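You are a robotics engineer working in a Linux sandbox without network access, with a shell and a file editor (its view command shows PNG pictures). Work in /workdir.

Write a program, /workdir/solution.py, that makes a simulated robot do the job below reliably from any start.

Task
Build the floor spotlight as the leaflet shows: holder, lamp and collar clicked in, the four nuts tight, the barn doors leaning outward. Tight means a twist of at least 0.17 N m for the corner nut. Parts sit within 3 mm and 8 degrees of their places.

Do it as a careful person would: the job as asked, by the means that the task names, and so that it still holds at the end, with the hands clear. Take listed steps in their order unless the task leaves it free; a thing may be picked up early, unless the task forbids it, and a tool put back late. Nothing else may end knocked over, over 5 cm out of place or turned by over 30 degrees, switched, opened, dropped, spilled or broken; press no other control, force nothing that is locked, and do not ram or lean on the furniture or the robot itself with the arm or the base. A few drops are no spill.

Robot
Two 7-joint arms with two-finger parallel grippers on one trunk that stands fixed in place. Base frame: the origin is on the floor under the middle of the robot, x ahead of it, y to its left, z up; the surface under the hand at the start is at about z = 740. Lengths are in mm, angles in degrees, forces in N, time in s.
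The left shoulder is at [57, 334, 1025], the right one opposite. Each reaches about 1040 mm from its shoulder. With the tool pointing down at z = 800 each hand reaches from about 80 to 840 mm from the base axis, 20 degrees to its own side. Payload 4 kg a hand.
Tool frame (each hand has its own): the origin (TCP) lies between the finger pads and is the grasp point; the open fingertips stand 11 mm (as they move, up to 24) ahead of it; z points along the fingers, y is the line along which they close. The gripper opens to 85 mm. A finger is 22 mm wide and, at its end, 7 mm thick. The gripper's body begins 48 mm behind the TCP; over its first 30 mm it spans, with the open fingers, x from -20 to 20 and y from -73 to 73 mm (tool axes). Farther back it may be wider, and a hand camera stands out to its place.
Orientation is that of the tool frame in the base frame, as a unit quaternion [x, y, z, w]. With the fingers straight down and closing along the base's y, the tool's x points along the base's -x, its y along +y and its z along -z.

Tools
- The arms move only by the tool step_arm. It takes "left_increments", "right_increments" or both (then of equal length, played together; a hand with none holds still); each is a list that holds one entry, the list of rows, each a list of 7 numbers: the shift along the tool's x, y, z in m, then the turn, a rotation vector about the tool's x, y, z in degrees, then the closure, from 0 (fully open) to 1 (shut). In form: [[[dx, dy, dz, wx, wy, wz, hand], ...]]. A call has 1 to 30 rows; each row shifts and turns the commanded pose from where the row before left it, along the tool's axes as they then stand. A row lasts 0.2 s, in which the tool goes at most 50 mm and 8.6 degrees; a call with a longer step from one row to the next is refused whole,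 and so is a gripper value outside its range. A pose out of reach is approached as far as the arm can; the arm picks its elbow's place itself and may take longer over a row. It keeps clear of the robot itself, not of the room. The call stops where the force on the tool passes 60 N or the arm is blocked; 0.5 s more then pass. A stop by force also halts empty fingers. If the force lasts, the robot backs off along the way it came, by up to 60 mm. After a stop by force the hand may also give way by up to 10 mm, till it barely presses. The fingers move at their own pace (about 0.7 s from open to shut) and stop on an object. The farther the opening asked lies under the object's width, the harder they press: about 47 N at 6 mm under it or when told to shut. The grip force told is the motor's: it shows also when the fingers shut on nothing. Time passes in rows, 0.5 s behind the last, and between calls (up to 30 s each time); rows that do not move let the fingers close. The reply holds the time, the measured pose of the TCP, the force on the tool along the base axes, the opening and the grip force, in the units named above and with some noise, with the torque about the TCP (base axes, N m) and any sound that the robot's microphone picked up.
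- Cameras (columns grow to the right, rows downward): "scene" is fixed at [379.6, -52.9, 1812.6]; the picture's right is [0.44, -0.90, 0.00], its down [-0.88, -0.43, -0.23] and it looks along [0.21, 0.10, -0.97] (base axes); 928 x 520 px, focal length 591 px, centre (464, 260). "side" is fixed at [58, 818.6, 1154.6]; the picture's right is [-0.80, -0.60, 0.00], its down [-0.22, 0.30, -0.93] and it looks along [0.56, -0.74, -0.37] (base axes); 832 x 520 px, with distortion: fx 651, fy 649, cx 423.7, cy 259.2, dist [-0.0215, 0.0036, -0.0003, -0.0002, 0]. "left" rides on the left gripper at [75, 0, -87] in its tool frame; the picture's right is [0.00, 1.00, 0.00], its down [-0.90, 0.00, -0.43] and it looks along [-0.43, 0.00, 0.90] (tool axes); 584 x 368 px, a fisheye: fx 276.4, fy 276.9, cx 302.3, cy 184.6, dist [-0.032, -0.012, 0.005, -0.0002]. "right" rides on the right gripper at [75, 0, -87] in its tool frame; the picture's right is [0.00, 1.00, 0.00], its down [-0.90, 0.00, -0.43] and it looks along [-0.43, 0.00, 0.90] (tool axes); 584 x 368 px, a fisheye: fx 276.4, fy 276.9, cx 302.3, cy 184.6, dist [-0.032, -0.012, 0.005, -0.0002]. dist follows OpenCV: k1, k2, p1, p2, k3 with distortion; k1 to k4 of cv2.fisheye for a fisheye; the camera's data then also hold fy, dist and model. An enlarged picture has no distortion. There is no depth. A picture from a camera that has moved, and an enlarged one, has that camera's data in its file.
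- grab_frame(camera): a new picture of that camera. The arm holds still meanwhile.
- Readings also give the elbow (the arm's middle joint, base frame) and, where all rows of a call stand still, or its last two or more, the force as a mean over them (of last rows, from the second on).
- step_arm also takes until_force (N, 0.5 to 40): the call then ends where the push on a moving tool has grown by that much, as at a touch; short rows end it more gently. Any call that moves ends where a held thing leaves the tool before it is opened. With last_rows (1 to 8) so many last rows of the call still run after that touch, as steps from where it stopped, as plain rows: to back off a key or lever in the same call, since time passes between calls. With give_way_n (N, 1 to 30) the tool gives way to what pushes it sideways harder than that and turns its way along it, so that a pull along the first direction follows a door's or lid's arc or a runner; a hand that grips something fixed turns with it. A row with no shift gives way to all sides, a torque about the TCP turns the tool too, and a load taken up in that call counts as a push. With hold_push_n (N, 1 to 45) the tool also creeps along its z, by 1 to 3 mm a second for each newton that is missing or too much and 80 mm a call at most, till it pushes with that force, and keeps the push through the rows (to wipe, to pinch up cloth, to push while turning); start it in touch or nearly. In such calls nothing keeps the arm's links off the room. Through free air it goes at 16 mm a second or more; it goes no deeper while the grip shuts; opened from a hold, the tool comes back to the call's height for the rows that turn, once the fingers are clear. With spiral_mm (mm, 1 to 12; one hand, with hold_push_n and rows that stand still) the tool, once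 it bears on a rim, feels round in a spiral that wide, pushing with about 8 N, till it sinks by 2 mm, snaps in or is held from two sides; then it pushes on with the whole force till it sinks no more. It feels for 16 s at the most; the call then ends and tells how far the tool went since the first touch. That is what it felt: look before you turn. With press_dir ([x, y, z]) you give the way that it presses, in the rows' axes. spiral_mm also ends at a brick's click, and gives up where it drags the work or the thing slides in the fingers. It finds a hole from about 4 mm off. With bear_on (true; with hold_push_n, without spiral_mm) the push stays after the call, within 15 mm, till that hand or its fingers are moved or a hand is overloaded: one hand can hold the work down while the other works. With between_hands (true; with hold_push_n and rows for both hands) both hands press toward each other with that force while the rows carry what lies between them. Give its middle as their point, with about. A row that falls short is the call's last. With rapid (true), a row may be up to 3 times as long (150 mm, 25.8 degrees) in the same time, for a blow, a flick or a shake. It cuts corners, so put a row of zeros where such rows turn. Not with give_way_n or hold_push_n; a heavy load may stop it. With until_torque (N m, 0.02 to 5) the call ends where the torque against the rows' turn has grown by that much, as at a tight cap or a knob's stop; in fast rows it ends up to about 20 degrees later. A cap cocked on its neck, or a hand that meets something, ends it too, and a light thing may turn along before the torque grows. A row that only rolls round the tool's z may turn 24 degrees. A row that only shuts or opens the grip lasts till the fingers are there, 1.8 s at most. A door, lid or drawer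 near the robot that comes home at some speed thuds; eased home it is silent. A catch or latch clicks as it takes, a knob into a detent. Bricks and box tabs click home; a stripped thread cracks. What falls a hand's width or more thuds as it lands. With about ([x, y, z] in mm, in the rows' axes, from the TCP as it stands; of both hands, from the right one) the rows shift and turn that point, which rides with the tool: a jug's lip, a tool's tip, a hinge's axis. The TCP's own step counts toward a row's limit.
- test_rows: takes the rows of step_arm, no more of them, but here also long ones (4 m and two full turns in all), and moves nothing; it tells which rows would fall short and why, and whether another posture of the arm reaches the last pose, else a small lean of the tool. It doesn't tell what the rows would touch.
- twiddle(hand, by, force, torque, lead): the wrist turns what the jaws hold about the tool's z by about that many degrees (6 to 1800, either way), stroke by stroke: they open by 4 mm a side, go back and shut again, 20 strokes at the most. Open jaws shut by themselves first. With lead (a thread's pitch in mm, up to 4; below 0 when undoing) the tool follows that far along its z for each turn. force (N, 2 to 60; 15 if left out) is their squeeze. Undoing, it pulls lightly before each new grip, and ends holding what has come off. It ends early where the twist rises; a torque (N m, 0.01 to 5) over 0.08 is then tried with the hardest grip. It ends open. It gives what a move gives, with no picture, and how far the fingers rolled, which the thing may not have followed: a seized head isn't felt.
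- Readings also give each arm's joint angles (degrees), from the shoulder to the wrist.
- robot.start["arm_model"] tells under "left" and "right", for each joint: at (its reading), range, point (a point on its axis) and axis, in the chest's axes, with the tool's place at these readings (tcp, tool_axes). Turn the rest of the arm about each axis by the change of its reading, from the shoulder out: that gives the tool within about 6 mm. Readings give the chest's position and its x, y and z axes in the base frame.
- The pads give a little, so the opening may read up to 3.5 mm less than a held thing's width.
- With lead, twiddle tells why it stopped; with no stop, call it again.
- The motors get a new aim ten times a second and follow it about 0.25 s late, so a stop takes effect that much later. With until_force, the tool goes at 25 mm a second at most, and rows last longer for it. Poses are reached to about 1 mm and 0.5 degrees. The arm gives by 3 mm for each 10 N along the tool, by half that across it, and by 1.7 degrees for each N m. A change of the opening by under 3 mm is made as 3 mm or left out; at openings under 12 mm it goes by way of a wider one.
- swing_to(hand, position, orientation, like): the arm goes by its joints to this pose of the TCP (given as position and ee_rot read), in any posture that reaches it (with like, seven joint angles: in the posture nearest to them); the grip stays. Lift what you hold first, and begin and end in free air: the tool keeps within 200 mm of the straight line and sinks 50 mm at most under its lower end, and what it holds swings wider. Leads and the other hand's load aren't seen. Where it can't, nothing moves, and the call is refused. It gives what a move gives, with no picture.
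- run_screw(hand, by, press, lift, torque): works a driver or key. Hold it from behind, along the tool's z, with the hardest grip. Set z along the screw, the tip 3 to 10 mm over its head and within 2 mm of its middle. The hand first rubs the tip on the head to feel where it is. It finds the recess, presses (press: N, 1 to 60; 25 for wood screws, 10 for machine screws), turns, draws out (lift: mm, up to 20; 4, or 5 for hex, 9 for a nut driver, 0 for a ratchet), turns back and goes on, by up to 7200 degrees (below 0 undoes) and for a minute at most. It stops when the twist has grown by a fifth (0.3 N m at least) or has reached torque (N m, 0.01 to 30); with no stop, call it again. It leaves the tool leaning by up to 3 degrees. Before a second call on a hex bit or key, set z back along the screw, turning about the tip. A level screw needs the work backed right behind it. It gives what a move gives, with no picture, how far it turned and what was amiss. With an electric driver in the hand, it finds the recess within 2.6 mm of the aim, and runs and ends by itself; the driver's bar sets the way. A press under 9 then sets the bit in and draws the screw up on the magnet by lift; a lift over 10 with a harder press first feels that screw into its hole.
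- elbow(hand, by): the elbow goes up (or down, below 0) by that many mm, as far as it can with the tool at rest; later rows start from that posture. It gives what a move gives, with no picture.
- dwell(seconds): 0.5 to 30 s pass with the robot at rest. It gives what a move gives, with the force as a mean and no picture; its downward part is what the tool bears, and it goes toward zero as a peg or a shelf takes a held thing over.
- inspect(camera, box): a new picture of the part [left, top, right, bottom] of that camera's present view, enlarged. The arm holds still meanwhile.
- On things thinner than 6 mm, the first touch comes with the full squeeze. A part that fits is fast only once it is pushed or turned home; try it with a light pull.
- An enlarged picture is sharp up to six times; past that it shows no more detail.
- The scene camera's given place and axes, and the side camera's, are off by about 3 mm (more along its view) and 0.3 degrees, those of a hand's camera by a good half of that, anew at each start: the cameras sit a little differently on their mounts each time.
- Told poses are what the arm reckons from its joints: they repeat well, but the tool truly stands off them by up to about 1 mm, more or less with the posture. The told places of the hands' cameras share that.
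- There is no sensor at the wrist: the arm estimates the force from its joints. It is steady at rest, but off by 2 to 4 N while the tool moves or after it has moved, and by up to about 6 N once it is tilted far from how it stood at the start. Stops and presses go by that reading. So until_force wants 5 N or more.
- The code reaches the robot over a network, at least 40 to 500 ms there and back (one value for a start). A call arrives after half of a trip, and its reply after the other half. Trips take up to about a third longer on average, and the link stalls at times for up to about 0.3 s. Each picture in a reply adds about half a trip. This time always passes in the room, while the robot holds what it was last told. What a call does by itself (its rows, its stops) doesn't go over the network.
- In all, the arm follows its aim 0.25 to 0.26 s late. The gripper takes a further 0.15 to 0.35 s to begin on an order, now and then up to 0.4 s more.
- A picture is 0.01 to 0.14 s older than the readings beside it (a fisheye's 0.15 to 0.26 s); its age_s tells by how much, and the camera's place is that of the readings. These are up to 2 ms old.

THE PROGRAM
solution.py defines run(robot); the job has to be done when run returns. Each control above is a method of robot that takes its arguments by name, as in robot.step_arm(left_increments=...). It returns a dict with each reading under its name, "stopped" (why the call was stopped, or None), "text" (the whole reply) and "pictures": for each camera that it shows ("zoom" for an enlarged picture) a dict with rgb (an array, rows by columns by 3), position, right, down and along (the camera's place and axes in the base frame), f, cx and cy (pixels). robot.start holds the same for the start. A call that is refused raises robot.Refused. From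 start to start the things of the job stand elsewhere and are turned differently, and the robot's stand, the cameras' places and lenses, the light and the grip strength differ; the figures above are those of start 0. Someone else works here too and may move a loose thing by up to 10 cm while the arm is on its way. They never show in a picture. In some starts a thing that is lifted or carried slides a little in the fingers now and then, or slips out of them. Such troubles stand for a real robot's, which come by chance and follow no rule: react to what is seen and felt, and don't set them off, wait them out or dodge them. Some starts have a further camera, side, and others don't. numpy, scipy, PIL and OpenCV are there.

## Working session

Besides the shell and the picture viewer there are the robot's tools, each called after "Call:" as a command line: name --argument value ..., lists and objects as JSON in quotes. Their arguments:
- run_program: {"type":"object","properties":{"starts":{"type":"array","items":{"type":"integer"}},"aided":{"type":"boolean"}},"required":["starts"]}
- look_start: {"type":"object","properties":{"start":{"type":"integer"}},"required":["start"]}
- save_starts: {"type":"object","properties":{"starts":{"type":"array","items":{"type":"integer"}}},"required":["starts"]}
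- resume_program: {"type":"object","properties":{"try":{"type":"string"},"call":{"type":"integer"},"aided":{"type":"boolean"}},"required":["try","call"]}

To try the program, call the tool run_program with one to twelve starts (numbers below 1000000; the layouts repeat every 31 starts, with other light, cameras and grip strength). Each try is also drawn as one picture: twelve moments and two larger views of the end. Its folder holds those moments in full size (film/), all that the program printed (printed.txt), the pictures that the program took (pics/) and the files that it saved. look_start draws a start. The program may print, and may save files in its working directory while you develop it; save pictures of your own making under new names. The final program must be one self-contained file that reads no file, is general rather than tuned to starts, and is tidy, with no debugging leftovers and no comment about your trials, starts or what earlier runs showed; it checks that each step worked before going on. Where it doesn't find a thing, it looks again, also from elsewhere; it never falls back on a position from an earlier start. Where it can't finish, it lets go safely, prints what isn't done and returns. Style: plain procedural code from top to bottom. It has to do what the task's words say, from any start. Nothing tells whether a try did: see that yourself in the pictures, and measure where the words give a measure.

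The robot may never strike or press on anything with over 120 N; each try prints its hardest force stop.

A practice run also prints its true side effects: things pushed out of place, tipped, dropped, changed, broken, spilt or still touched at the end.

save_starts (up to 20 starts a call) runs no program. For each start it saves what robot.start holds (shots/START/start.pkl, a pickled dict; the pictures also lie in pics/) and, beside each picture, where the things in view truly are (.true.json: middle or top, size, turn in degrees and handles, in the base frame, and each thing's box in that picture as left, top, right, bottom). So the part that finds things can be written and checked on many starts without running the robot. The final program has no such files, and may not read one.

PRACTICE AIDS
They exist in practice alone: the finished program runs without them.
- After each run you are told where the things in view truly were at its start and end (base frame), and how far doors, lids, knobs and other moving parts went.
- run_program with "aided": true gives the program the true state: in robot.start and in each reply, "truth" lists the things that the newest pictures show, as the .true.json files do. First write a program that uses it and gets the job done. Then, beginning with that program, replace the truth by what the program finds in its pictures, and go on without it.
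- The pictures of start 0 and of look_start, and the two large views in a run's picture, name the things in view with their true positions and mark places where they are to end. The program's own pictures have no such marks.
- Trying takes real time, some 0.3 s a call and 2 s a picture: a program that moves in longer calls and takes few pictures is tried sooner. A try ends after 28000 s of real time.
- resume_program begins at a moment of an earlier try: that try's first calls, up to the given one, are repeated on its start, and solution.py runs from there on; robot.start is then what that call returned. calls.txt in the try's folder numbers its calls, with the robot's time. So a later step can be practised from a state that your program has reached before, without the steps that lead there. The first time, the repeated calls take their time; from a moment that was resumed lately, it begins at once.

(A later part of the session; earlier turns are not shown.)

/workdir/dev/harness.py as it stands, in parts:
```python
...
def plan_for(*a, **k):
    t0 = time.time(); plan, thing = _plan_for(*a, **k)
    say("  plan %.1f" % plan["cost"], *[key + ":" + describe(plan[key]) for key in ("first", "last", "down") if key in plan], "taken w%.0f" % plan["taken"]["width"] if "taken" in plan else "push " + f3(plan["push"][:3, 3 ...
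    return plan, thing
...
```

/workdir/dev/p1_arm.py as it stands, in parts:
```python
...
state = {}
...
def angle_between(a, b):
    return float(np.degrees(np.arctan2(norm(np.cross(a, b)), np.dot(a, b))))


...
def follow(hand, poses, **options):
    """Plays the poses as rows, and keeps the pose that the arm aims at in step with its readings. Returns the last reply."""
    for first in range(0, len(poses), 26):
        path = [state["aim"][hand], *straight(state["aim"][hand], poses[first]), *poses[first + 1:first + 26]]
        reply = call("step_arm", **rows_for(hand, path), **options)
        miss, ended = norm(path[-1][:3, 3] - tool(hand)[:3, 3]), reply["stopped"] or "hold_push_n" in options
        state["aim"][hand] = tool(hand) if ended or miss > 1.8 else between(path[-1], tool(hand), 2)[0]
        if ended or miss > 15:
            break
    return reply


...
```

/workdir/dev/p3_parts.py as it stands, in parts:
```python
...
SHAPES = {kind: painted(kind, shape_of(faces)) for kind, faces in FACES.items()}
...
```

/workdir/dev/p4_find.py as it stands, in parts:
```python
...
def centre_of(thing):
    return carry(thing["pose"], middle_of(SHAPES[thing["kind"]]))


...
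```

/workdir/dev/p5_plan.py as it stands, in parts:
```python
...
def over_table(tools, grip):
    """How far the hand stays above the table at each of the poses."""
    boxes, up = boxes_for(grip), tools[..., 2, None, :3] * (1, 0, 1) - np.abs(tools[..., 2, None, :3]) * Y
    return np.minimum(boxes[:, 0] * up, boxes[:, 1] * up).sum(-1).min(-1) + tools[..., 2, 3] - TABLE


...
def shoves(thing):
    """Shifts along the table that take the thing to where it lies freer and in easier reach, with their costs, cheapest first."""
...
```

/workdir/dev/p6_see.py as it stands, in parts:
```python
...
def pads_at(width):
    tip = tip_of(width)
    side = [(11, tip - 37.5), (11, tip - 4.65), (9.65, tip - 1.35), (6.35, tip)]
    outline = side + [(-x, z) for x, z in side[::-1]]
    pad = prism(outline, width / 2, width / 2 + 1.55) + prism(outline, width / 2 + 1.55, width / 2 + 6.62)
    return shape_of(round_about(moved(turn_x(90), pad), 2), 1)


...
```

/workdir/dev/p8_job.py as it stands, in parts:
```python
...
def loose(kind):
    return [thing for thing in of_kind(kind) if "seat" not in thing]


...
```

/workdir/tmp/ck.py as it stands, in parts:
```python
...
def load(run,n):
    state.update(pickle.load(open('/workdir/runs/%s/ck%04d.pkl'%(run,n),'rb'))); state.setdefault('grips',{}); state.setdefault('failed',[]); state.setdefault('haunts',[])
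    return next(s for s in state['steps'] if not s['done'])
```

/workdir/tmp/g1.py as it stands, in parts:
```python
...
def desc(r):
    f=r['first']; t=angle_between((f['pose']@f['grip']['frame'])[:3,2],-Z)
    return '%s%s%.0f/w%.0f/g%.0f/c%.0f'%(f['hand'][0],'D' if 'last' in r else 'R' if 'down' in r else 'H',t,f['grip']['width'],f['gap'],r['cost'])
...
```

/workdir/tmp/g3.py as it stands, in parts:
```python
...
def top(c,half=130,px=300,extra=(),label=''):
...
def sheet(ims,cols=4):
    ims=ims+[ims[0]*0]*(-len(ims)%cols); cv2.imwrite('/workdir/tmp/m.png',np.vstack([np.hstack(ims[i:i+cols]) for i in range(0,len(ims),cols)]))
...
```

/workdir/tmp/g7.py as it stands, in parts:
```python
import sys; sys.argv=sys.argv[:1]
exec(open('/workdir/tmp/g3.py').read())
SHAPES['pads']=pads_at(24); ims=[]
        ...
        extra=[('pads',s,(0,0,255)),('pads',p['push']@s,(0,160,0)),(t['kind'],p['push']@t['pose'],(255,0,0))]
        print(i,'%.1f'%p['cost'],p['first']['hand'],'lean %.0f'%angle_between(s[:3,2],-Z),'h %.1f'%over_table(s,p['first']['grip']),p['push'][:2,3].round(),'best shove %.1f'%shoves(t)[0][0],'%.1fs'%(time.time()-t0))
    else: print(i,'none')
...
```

View /workdir/tmp/m.png

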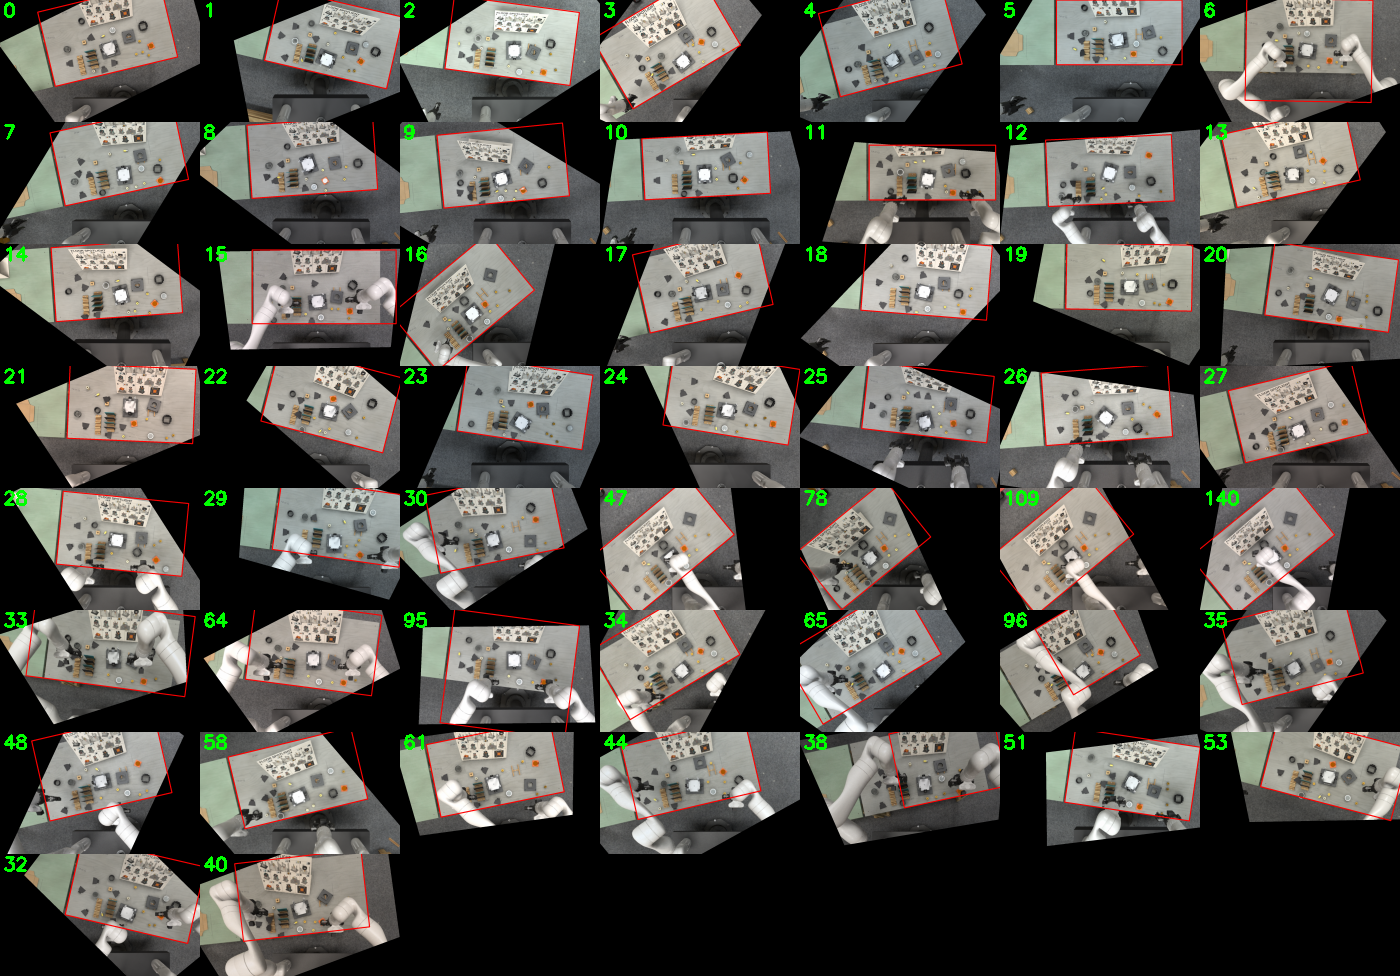

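```bash
cd /workdir && for s in 5 9 24 4 10 21 1 20 23 3; do echo "== $s"; awk '/plan .*push/{p=$0} /> push_clear/{print p; print $0; n=0; f=1; next} f&&/step_arm/{print} /STEP/{f=0}' runs/031_start$s/log.txt | sed -e 's/(left hand).*//; s/(right hand).*//; s/step_arm//; s/gap0 gc0.0//' | cut -c1-120 | head -16; done
```

```text
== 5
  plan 21.7 first:left lean0 w24  push [-24.3 137.9 0.0] 3.4s
  > push_clear #304 t496 real563
   #308 t505  {'until_force': 5} [605.2 315.6 788.0] F [0.0 -0.7 2.9] w 23.5 
   #310 t512  {'until_force': 10} [581.3 453.4 788.4] F [-0.8 -2.5 0.6] w 23.5 
  plan 24.6 first:left lean0 w24  push [0.0 36.0 0.0] 9.5s
  > push_clear #347 t571 real646
   #351 t581  {'until_force': 5} [595.5 316.2 772.1] F [-1.3 -0.9 1.9] w 24.4 
   #353 t584  {'until_force': 10} [595.4 352.1 772.5] F [-0.8 -1.4 1.6] w 24.4 
  plan 23.5 first:left lean0 w12  push [35.5 6.3 0.0] 3.6s
  > push_clear #369 t612 real690
   #373 t622  {'until_force': 5} [539.9 369.3 763.3] F [0.5 0.2 3.6] w 12.1 stopped in row 9 
   #375 t626  {'until_force': 10} [575.1 376.2 763.9] F [-1.5 -1.1 2.7] w 12.1 
  plan 22.6 first:left lean35 w0  push [-22.0 38.1 0.0] 1.1s
  > push_clear #467 t785 real880
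   #471 t793  {'until_force': 5} [725.9 335.8 764.6] F [0.1 0.6 1.5] w 0.0 stopped in row 9 
   #473 t797  {'until_force': 10} [703.6 373.8 765.0] F [1.1 -0.5 2.2] w 0.0 
== 9
  plan 28.6 first:left lean20 w24  push [-0.0 -36.0 0.0] 1.5s
  > push_clear #410 t660 real739
   #414 t668  {'until_force': 5} [468.8 543.4 768.4] F [0.4 0.1 -0.4] w 23.4 
   #416 t671  {'until_force': 10} [469.2 506.6 768.6] F [1.1 0.7 -1.4] w 23.4 
  plan 31.5 first:left lean35 w24  push [-12.3 33.8 0.0] 6.1s
  > push_clear #432 t701 real786
   #436 t714  {'until_force': 5} [483.7 416.6 779.6] F [-1.5 0.7 0.6] w 24.1 
   #438 t718  {'until_force': 10} [471.3 450.4 780.0] F [-0.5 -1.2 -0.4] w 24.1 
  plan 30.9 first:left lean35 w24  push [12.3 -33.8 0.0] 8.8s
  > push_clear #455 t748 real838
   #459 t761  {'until_force': 5} [444.7 543.0 775.9] F [-1.0 1.4 0.9] w 24.1 
   #461 t764  {'until_force': 10} [456.2 511.2 777.6] F [-2.5 4.2 1.6] w 24.5 
  plan 31.5 first:left lean35 w24  push [12.3 -33.8 0.0] 18.4s
  > push_clear #477 t797 real910
   #481 t815  {'until_force': 5} [442.4 536.6 779.9] F [1.4 2.3 0.9] w 24.1 
   #483 t818  {'until_force': 10} [454.5 504.9 781.1] F [-0.6 4.5 1.2] w 24.5 
== 24
  plan 24.0 first:left lean48 w24  push [-121.2 70.0 0.0] 4.7s
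  > push_clear #305 t442 real535
   #309 t450  {'until_force': 5} [967.6 243.0 766.2] F [-1.9 0.4 1.5] w 24.0 
   #311 t458  {'until_force': 10} [846.4 313.2 767.5] F [0.3 -3.0 1.7] w 24.0 
  plan 28.6 first:left lean0 w0  push [-52.6 19.2 0.0] 1.2s
  > push_clear #407 t602 real706
   #411 t609  {'until_force': 5} [710.8 277.2 763.8] F [-0.5 0.6 1.3] w 0.0 stopped in row 9 
   #413 t613  {'until_force': 10} [658.8 295.8 763.8] F [1.3 -0.3 -1.9] w 0.0 
  plan 20.7 first:left lean20 w0  push [56.4 20.5 0.0] 1.6s
  > push_clear #430 t634 real736
   #434 t642  {'until_force': 5} [586.8 293.4 766.0] F [-1.3 -0.7 1.7] w 0.0 stopped in row 9 
   #436 t646  {'until_force': 10} [642.4 314.8 767.1] F [-1.7 -1.1 -0.2] w 0.0 
== 4
  plan 30.7 first:left lean20 w24  push [-12.3 33.8 0.0] 4.2s
  > push_clear #478 t849 real929
   #482 t859  {'until_force': 5} [381.8 276.0 766.4] F [-0.7 -0.2 0.4] w 24.3 stopped in row 9 
   #484 t863  {'until_force': 10} [368.8 310.0 766.4] F [-1.0 -0.8 0.0] w 24.3 
  plan 32.3 first:right lean20 w24  push [-6.3 35.5 0.0] 7.6s
  > push_clear #505 t902 real981
   #509 t912  {'until_force': 5} [357.6 283.8 765.9] F [-1.6 -0.4 2.8] w 24.3 stopped in row 9 
   #511 t916  {'until_force': 10} [350.7 319.0 766.1] F [0.2 -1.6 0.6] w 24.3 
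  plan 29.4 first:right lean20 w12  push [24.6 -67.7 0.0] 4.8s
  > push_clear #537 t967 real1032
   #541 t976  {'until_force': 5} [318.0 406.7 766.0] F [-1.2 -0.2 2.8] w 11.6 stopped in row 9 
   #543 t982  {'until_force': 10} [341.9 338.2 766.3] F [-0.9 0.7 3.3] w 11.6 
== 10
  plan 26.1 first:left lean48 w12  push [-0.0 -36.0 0.0] 1.1s
  > push_clear #369 t611 real682
   #373 t620  {'until_force': 5} [665.7 404.5 764.5] F [-1.1 0.1 0.3] w 12.4 stopped in row 9 
   #375 t623  {'until_force': 10} [665.6 368.4 764.9] F [-0.5 -0.7 -0.4] w 12.4 
== 21
== 1
  plan 19.7 first:left lean35 w24  push [-137.9 115.7 0.0] 3.3s
  > push_clear #308 t404 real505
   #312 t412  {'until_force': 5} [867.6 218.1 766.0] F [-0.5 3.3 4.6] w 23.8 
   #314 t421  {'until_force': 10} [730.7 331.4 766.1] F [3.1 -0.6 4.3] w 23.8 
  plan 19.3 first:left lean20 w24  push [-139.1 50.6 0.0] 7.8s
  > push_clear #350 t467 real574
   #354 t477  {'until_force': 5} [879.0 296.9 766.4] F [-0.2 1.8 1.9] w 23.8 stopped in row 9 
   #356 t484  {'until_force': 10} [740.4 347.2 766.5] F [2.5 0.7 3.1] w 23.8 
  plan 23.3 first:right lean48 w12  push [9.7 -55.1 0.0] 3.4s
  > push_clear #388 t541 real656
   #392 t548  {'until_force': 5} [720.5 77.9 763.6] F [1.7 -2.0 3.2] w 12.1 stopped in row 9 
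   #394 t552  {'until_force': 10} [730.7 21.4 763.6] F [1.6 -0.3 3.2] w 11.7 
== 20
  plan 30.0 first:left lean20 w24  push [-33.8 -12.3 0.0] 1.8s
  > push_clear #427 t713 real818
   #431 t721  {'until_force': 5} [656.6 197.4 770.7] F [-0.7 -0.2 -0.6] w 23.9 
   #433 t724  {'until_force': 10} [623.9 186.0 772.7] F [2.2 2.2 0.9] w 24.4 
  plan 29.5 first:left lean20 w24  push [-35.5 -6.3 0.0] 4.9s
  > push_clear #449 t747 real855
   #453 t756  {'until_force': 5} [650.5 184.3 766.2] F [-1.2 1.8 3.8] w 23.9 
   #455 t759  {'until_force': 10} [638.1 181.8 766.3] F [4.2 0.8 -1.8] w 23.7 stopped in row 4 
  plan 30.5 first:left lean20 w24  push [-33.8 -12.3 0.0] 7.5s
  > push_clear #471 t782 real891
   #475 t792  {'until_force': 5} [647.2 191.9 774.1] F [1.0 0.0 -1.0] w 24.4 
   #477 t796  {'until_force': 10} [613.5 180.5 775.6] F [3.2 2.7 0.1] w 24.4 
  plan 30.3 first:left lean20 w24  push [-36.0 0.0 0.0] 9.3s
  > push_clear #493 t818 real929
   #497 t829  {'until_force': 5} [651.0 173.8 768.4] F [1.4 1.2 -1.1] w 23.7 
   #499 t832  {'until_force': 10} [634.3 173.6 770.3] F [3.9 -0.3 -0.3] w 23.7 stopped in row 5 
== 23
  plan 29.8 first:right lean20 w24  push [35.5 -6.3 0.0] 2.3s
  > push_clear #380 t618 real733
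   #384 t627  {'until_force': 5} [474.5 245.6 766.5] F [-1.1 -0.2 2.3] w 24.1 stopped in row 9 
   #386 t630  {'until_force': 10} [490.6 242.9 766.4] F [-2.1 3.4 0.1] w 24.1 stopped in row 5 
  plan 30.1 first:right lean20 w24  push [36.0 0.0 0.0] 2.9s
  > push_clear #411 t679 real788
   #415 t689  {'until_force': 5} [470.5 233.5 768.2] F [-1.1 0.1 0.5] w 24.4 
   #417 t692  {'until_force': 10} [482.0 234.4 768.5] F [-1.7 2.1 0.9] w 24.4 stopped in row 4 
  plan 29.7 first:right lean20 w24  push [35.5 -6.3 0.0] 2.0s
  > push_clear #442 t740 real844
   #446 t749  {'until_force': 5} [474.1 244.6 766.2] F [1.1 0.6 1.3] w 23.8 stopped in row 9 
   #448 t752  {'until_force': 10} [486.7 243.8 766.3] F [-1.9 0.4 1.1] w 23.8 stopped in row 4 
  plan 30.4 first:right lean20 w24  push [35.5 -6.3 0.0] 7.9s
  > push_clear #473 t799 real899
   #477 t810  {'until_force': 5} [476.4 245.0 770.3] F [0.3 1.5 1.3] w 23.8 
   #479 t813  {'until_force': 10} [512.2 239.0 771.3] F [-1.0 2.3 0.7] w 23.8 
== 3
  plan 25.8 first:left lean20 w24  push [31.2 18.0 0.0] 0.8s
  > push_clear #441 t659 real725
   #445 t665  {'until_force': 5} [243.3 545.8 762.8] F [0.6 -0.9 -1.2] w 23.6 
   #447 t667  {'until_force': 10} [245.8 547.3 762.9] F [0.7 0.6 -2.3] w 23.6 stopped in row 3 
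  plan 27.7 first:left lean20 w24  push [31.2 18.0 0.0] 1.2s
  > push_clear #463 t685 real746
   #467 t692  {'until_force': 5} [242.4 545.9 762.5] F [0.2 -0.5 -0.4] w 23.9 
   #469 t694  {'until_force': 10} [245.9 547.5 763.2] F [0.0 -0.7 1.4] w 23.9 stopped in row 3 
  plan 28.9 first:left lean0 w0  push [31.2 18.0 0.0] 1.3s
  > push_clear #485 t712 real768
   #489 t719  {'until_force': 5} [238.5 542.7 759.5] F [-1.2 -1.9 1.1] w 0.0 
  plan 29.2 first:left lean0 w24  push [35.5 6.3 0.0] 1.5s
  > push_clear #504 t736 real792
   #508 t744  {'until_force': 5} [223.1 559.0 761.0] F [-1.7 -0.3 0.2] w 23.6 stopped in row 9 
   #510 t746  {'until_force': 10} [223.9 558.3 761.2] F [-1.8 -2.3 0.2] w 23.6 stopped in row 2 
  plan 29.5 first:left lean0 w24  push [36.0 0.0 0.0] 3.9s
```

```bash
cd /workdir && export OMP_NUM_THREADS=1 OPENBLAS_NUM_THREADS=1; cat > tmp/g8.py <<'EOF'
import sys; args=sys.argv[1:]; sys.argv=sys.argv[:1]
exec(open('/workdir/tmp/g3.py').read())
ims=[]
for a in args:
    run,n=a.split(':'); g=state['grips']
    state.update(pickle.load(open('/workdir/runs/%s/ck%04d.pkl'%(run.replace('/','_start'),int(n)),'rb'))); state['grips']=g
    step=next(s for s in state['steps'] if not s['done']); t0=time.time(); p,t=plan_for(step); extra=[]
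    if t is None: t=loose(step['kind'])[0]; print(a,'none')
    else:
        s=p['first']['pose']@p['first']['grip']['frame']; SHAPES['pads']=pads_at(p['first']['grip']['width']); extra=[('pads',s,(0,0,255))]
        if 'push' in p: extra+=[('pads',p['push']@s,(0,160,0)),(t['kind'],p['push']@t['pose'],(255,0,0))]
        print(a,centre_of(t).round(),'t%.0f'%angle_between(t['pose'][:3,2],Z),'%.1f'%p['cost'],p['first']['hand'],'lean %.0f'%angle_between(s[:3,2],-Z),'h %.1f'%over_table(s,p['first']['grip']),p['push'][:2,3].round() if 'push' in p else desc(p),'shoves',[(round(c,1),v[:2].round().tolist()) for c,v in shoves(t)[:2]],'%.1fs'%(time.time()-t0))
    ims.append(top(centre_of(t),150,extra=extra,label=a))
sheet(ims)
EOF
python3 tmp/g8.py 031/20:427 031/20:493 031/23:380 031/23:473 031/3:441 031/4:478 031/4:505 031/9:410 031/9:455 031/5:304 031/10:369 031/24:407 | sed 's/np.float64//g'
```

```text
031/20:427 [602. 179. 743.] t80 30.0 left lean 20 h 4.0 [-34. -12.] shoves [((5.1), [44.0, 0.0]), ((5.5), [47.0, 8.0])] 1.9s
031/20:493 [596. 174. 743.] t80 30.3 left lean 20 h 2.0 [-36.   0.] shoves [((5.6), [128.0, 47.0]), ((6.3), [51.0, 9.0])] 3.5s
031/23:380 [540. 233. 753.] t51 29.8 right lean 20 h -0.0 [35. -6.] shoves [((12.1), [-10.0, -26.0]), ((12.1), [10.0, -26.0])] 2.2s
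031/23:473 [534. 234. 744.] t68 30.4 right lean 20 h 4.0 [35. -6.] shoves [((12.2), [-18.0, -21.0]), ((12.2), [-10.0, -26.0])] 3.7s
031/3:441 [285. 569. 744.] t115 25.8 left lean 20 h -0.0 [31. 18.] shoves [((8.6), [24.0, 14.0]), ((10.8), [26.0, 10.0])] 0.9s
031/4:478 [359. 333. 744.] t114 30.7 left lean 20 h -0.0 [-12.  34.] shoves [((7.5), [26.0, -45.0]), ((7.9), [39.0, -46.0])] 2.3s
031/4:505 [346. 342. 744.] t114 32.3 right lean 20 h -0.0 [-6. 35.] shoves [((6.3), [54.0, -64.0]), ((8.5), [30.0, -52.0])] 3.1s
031/9:410 [470. 482. 757.] t66 28.6 left lean 20 h 2.0 [ -0. -36.] shoves [((11.2), [-0.0, -28.0]), ((12.1), [-10.0, 26.0])] 1.4s
031/9:455 [465. 483. 758.] t67 30.9 left lean 35 h 10.0 [ 12. -34.] shoves [((11.2), [-50.0, 87.0]), ((12.1), [11.0, 30.0])] 6.3s
031/5:304 [596. 363. 748.] t67 21.7 left lean 0 h 24.0 [-24. 138.] shoves [((1.6), [-23.0, 130.0]), ((3.0), [-26.0, 45.0])] 2.5s
031/10:369 [666. 335. 744.] t115 26.1 left lean 48 h 0.0 [ -0. -36.] shoves [((4.7), [52.0, -44.0]), ((4.8), [28.0, -48.0])] 1.2s
031/24:407 [662. 294. 744.] t114 28.6 left lean 0 h -0.0 [-53.  19.] shoves [((0.7), [7.0, 39.0]), ((0.9), [0.0, 40.0])] 1.5s
```

View /workdir/tmp/m.png

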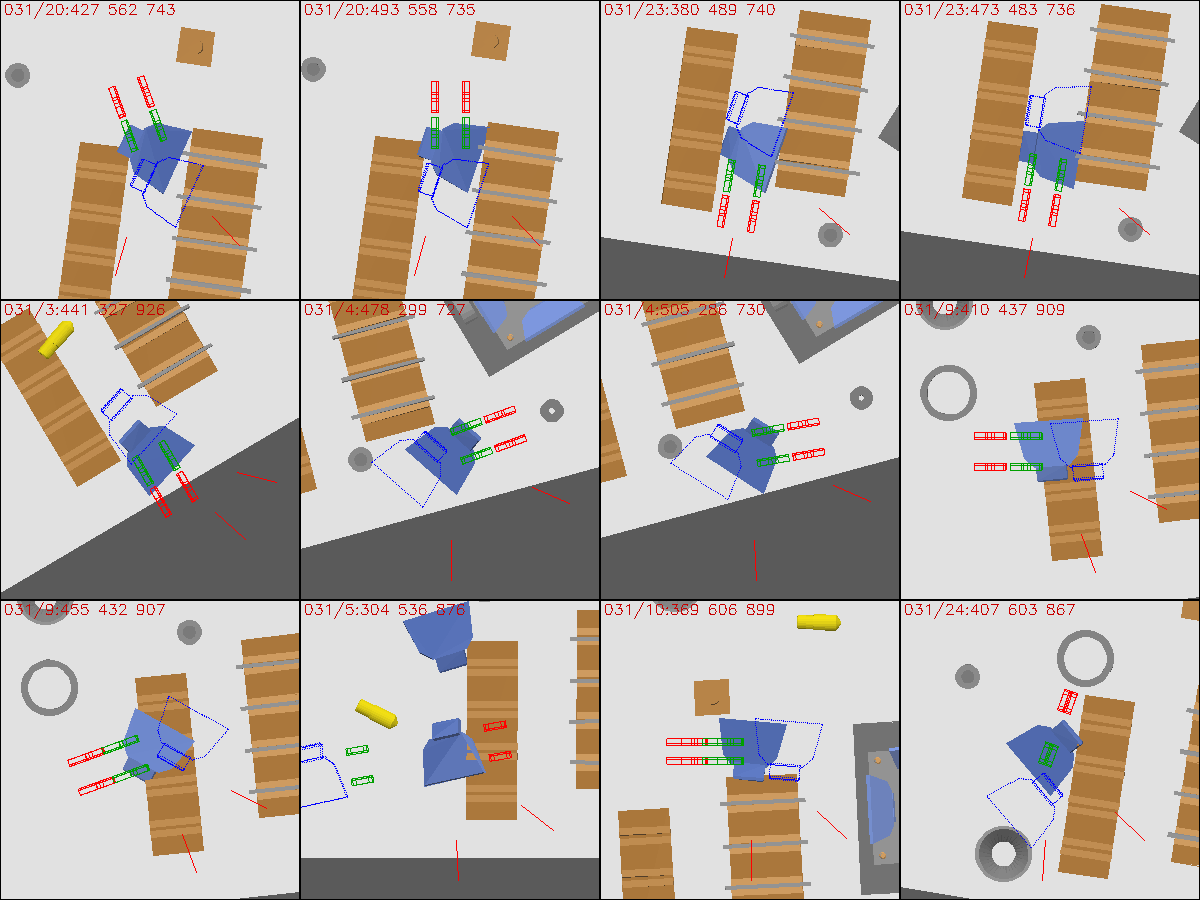

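```bash
cd /workdir; ls; ls dev tmp | head -150; wc -l dev/p*.py; cat dev/build.sh; cat tmp/x_e.py
```

```text
dev
pics
runs
shots
solution.py
start0
tmp
dev:
build.sh
dbg.py
e1.py
e2.py
e3.py
e4.py
e5.py
e6.py
harness.py
kin_test.py
lg.sh
lib0.py
meas.py
mont.py
old_p1_arm.py
ov.sh
p1_arm.py
p2_mesh.py
p3_parts.py
p4_find.py
p5_plan.py
p6_see.py
p7_move.py
p8_job.py
p9_seat.py

tmp:
a.txt
a1.py
a2.py
a3.py
a4.py
a5.py
a6.py
a7.py
b.txt
c0left.pkl
c1.py
cases.txt
ck.py
cs.py
d1.py
dev_ctx5
dev_ctx6
dev_ctx7
e1.py
e2.py
e3.py
e4.py
e5.py
e6.py
e7.py
ed.py
ej.py
f1.py
f2.py
f3.py
f4.py
f5.py
g1.out
g1.py
g1a.out
g1b.out
g2.py
g3.py
g4.py
g5.py
g6.py
g7.py
g8.py
grips.pkl
h1.py
l1.py
le.py
lp.py
m.png
m1.py
m2.py
m3.py
m4.py
m5.py
m6.py
nutlog.py
o4.png
old_s
r1.py
s0.pkl
s0.png
s1.pkl
s1.png
s10.pkl
s10.png
s11.pkl
s11.png
s12.pkl
s12.png
s13.pkl
s13.png
s14.pkl
s14.png
s15.pkl
s15.png
s16.pkl
s16.png
s17.pkl
s17.png
s18.pkl
s18.png
s19.pkl
s19.png
s2.pkl
s2.png
s20.pkl
s20.png
s21.pkl
s21.png
s22.pkl
s22.png
s23.pkl
s23.png
s24.pkl
s24.png
s25.pkl
s25.png
s26.pkl
s26.png
s27.pkl
s27.png
s28.pkl
s28.png
s29.pkl
s29.png
s3.pkl
s3.png
s30.pkl
s30.png
s4.pkl
s4.png
s5.pkl
s5.png
s6.pkl
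s6.png
s7.pkl
s7.png
s8.pkl
s8.png
s9.pkl
s9.png
sc0.png
   222 dev/p1_arm.py
   188 dev/p2_mesh.py
   157 dev/p3_parts.py
   303 dev/p4_find.py
   397 dev/p5_plan.py
   126 dev/p6_see.py
   168 dev/p7_move.py
   291 dev/p8_job.py
   399 dev/p9_seat.py
  2251 total
#!/bin/bash
# usage: build.sh final | build.sh dev [STOP] [RESUME.pkl] [extra.py]
cd /workdir
cat dev/p[1-9]_*.py > solution.py
if [ "$1" = dev ]; then
  echo "STOP=${2:-None}; RESUME='${3:+/workdir/$3}'; TRACED='survey pick_up pass_over set_down put_home refine tighten study make_sure recover push_clear click_in put_aside find_chassis check_seat seek call_witness feel_in holds_twist'.split()" >> solution.py
  cat dev/harness.py >> solution.py
  [ -n "$4" ] && cat $4 >> solution.py
fi
python3 -c "import ast;ast.parse(open('/workdir/solution.py').read())" && wc -l solution.py
ONLY={i:[8,14,16,17,18,19] for i in (5,9,16,20,23,24,1,4,10,21,3)}; ONLY[22]=[8,14,15,16,17,18,19]; MOST=7; LIMIT=3600
```

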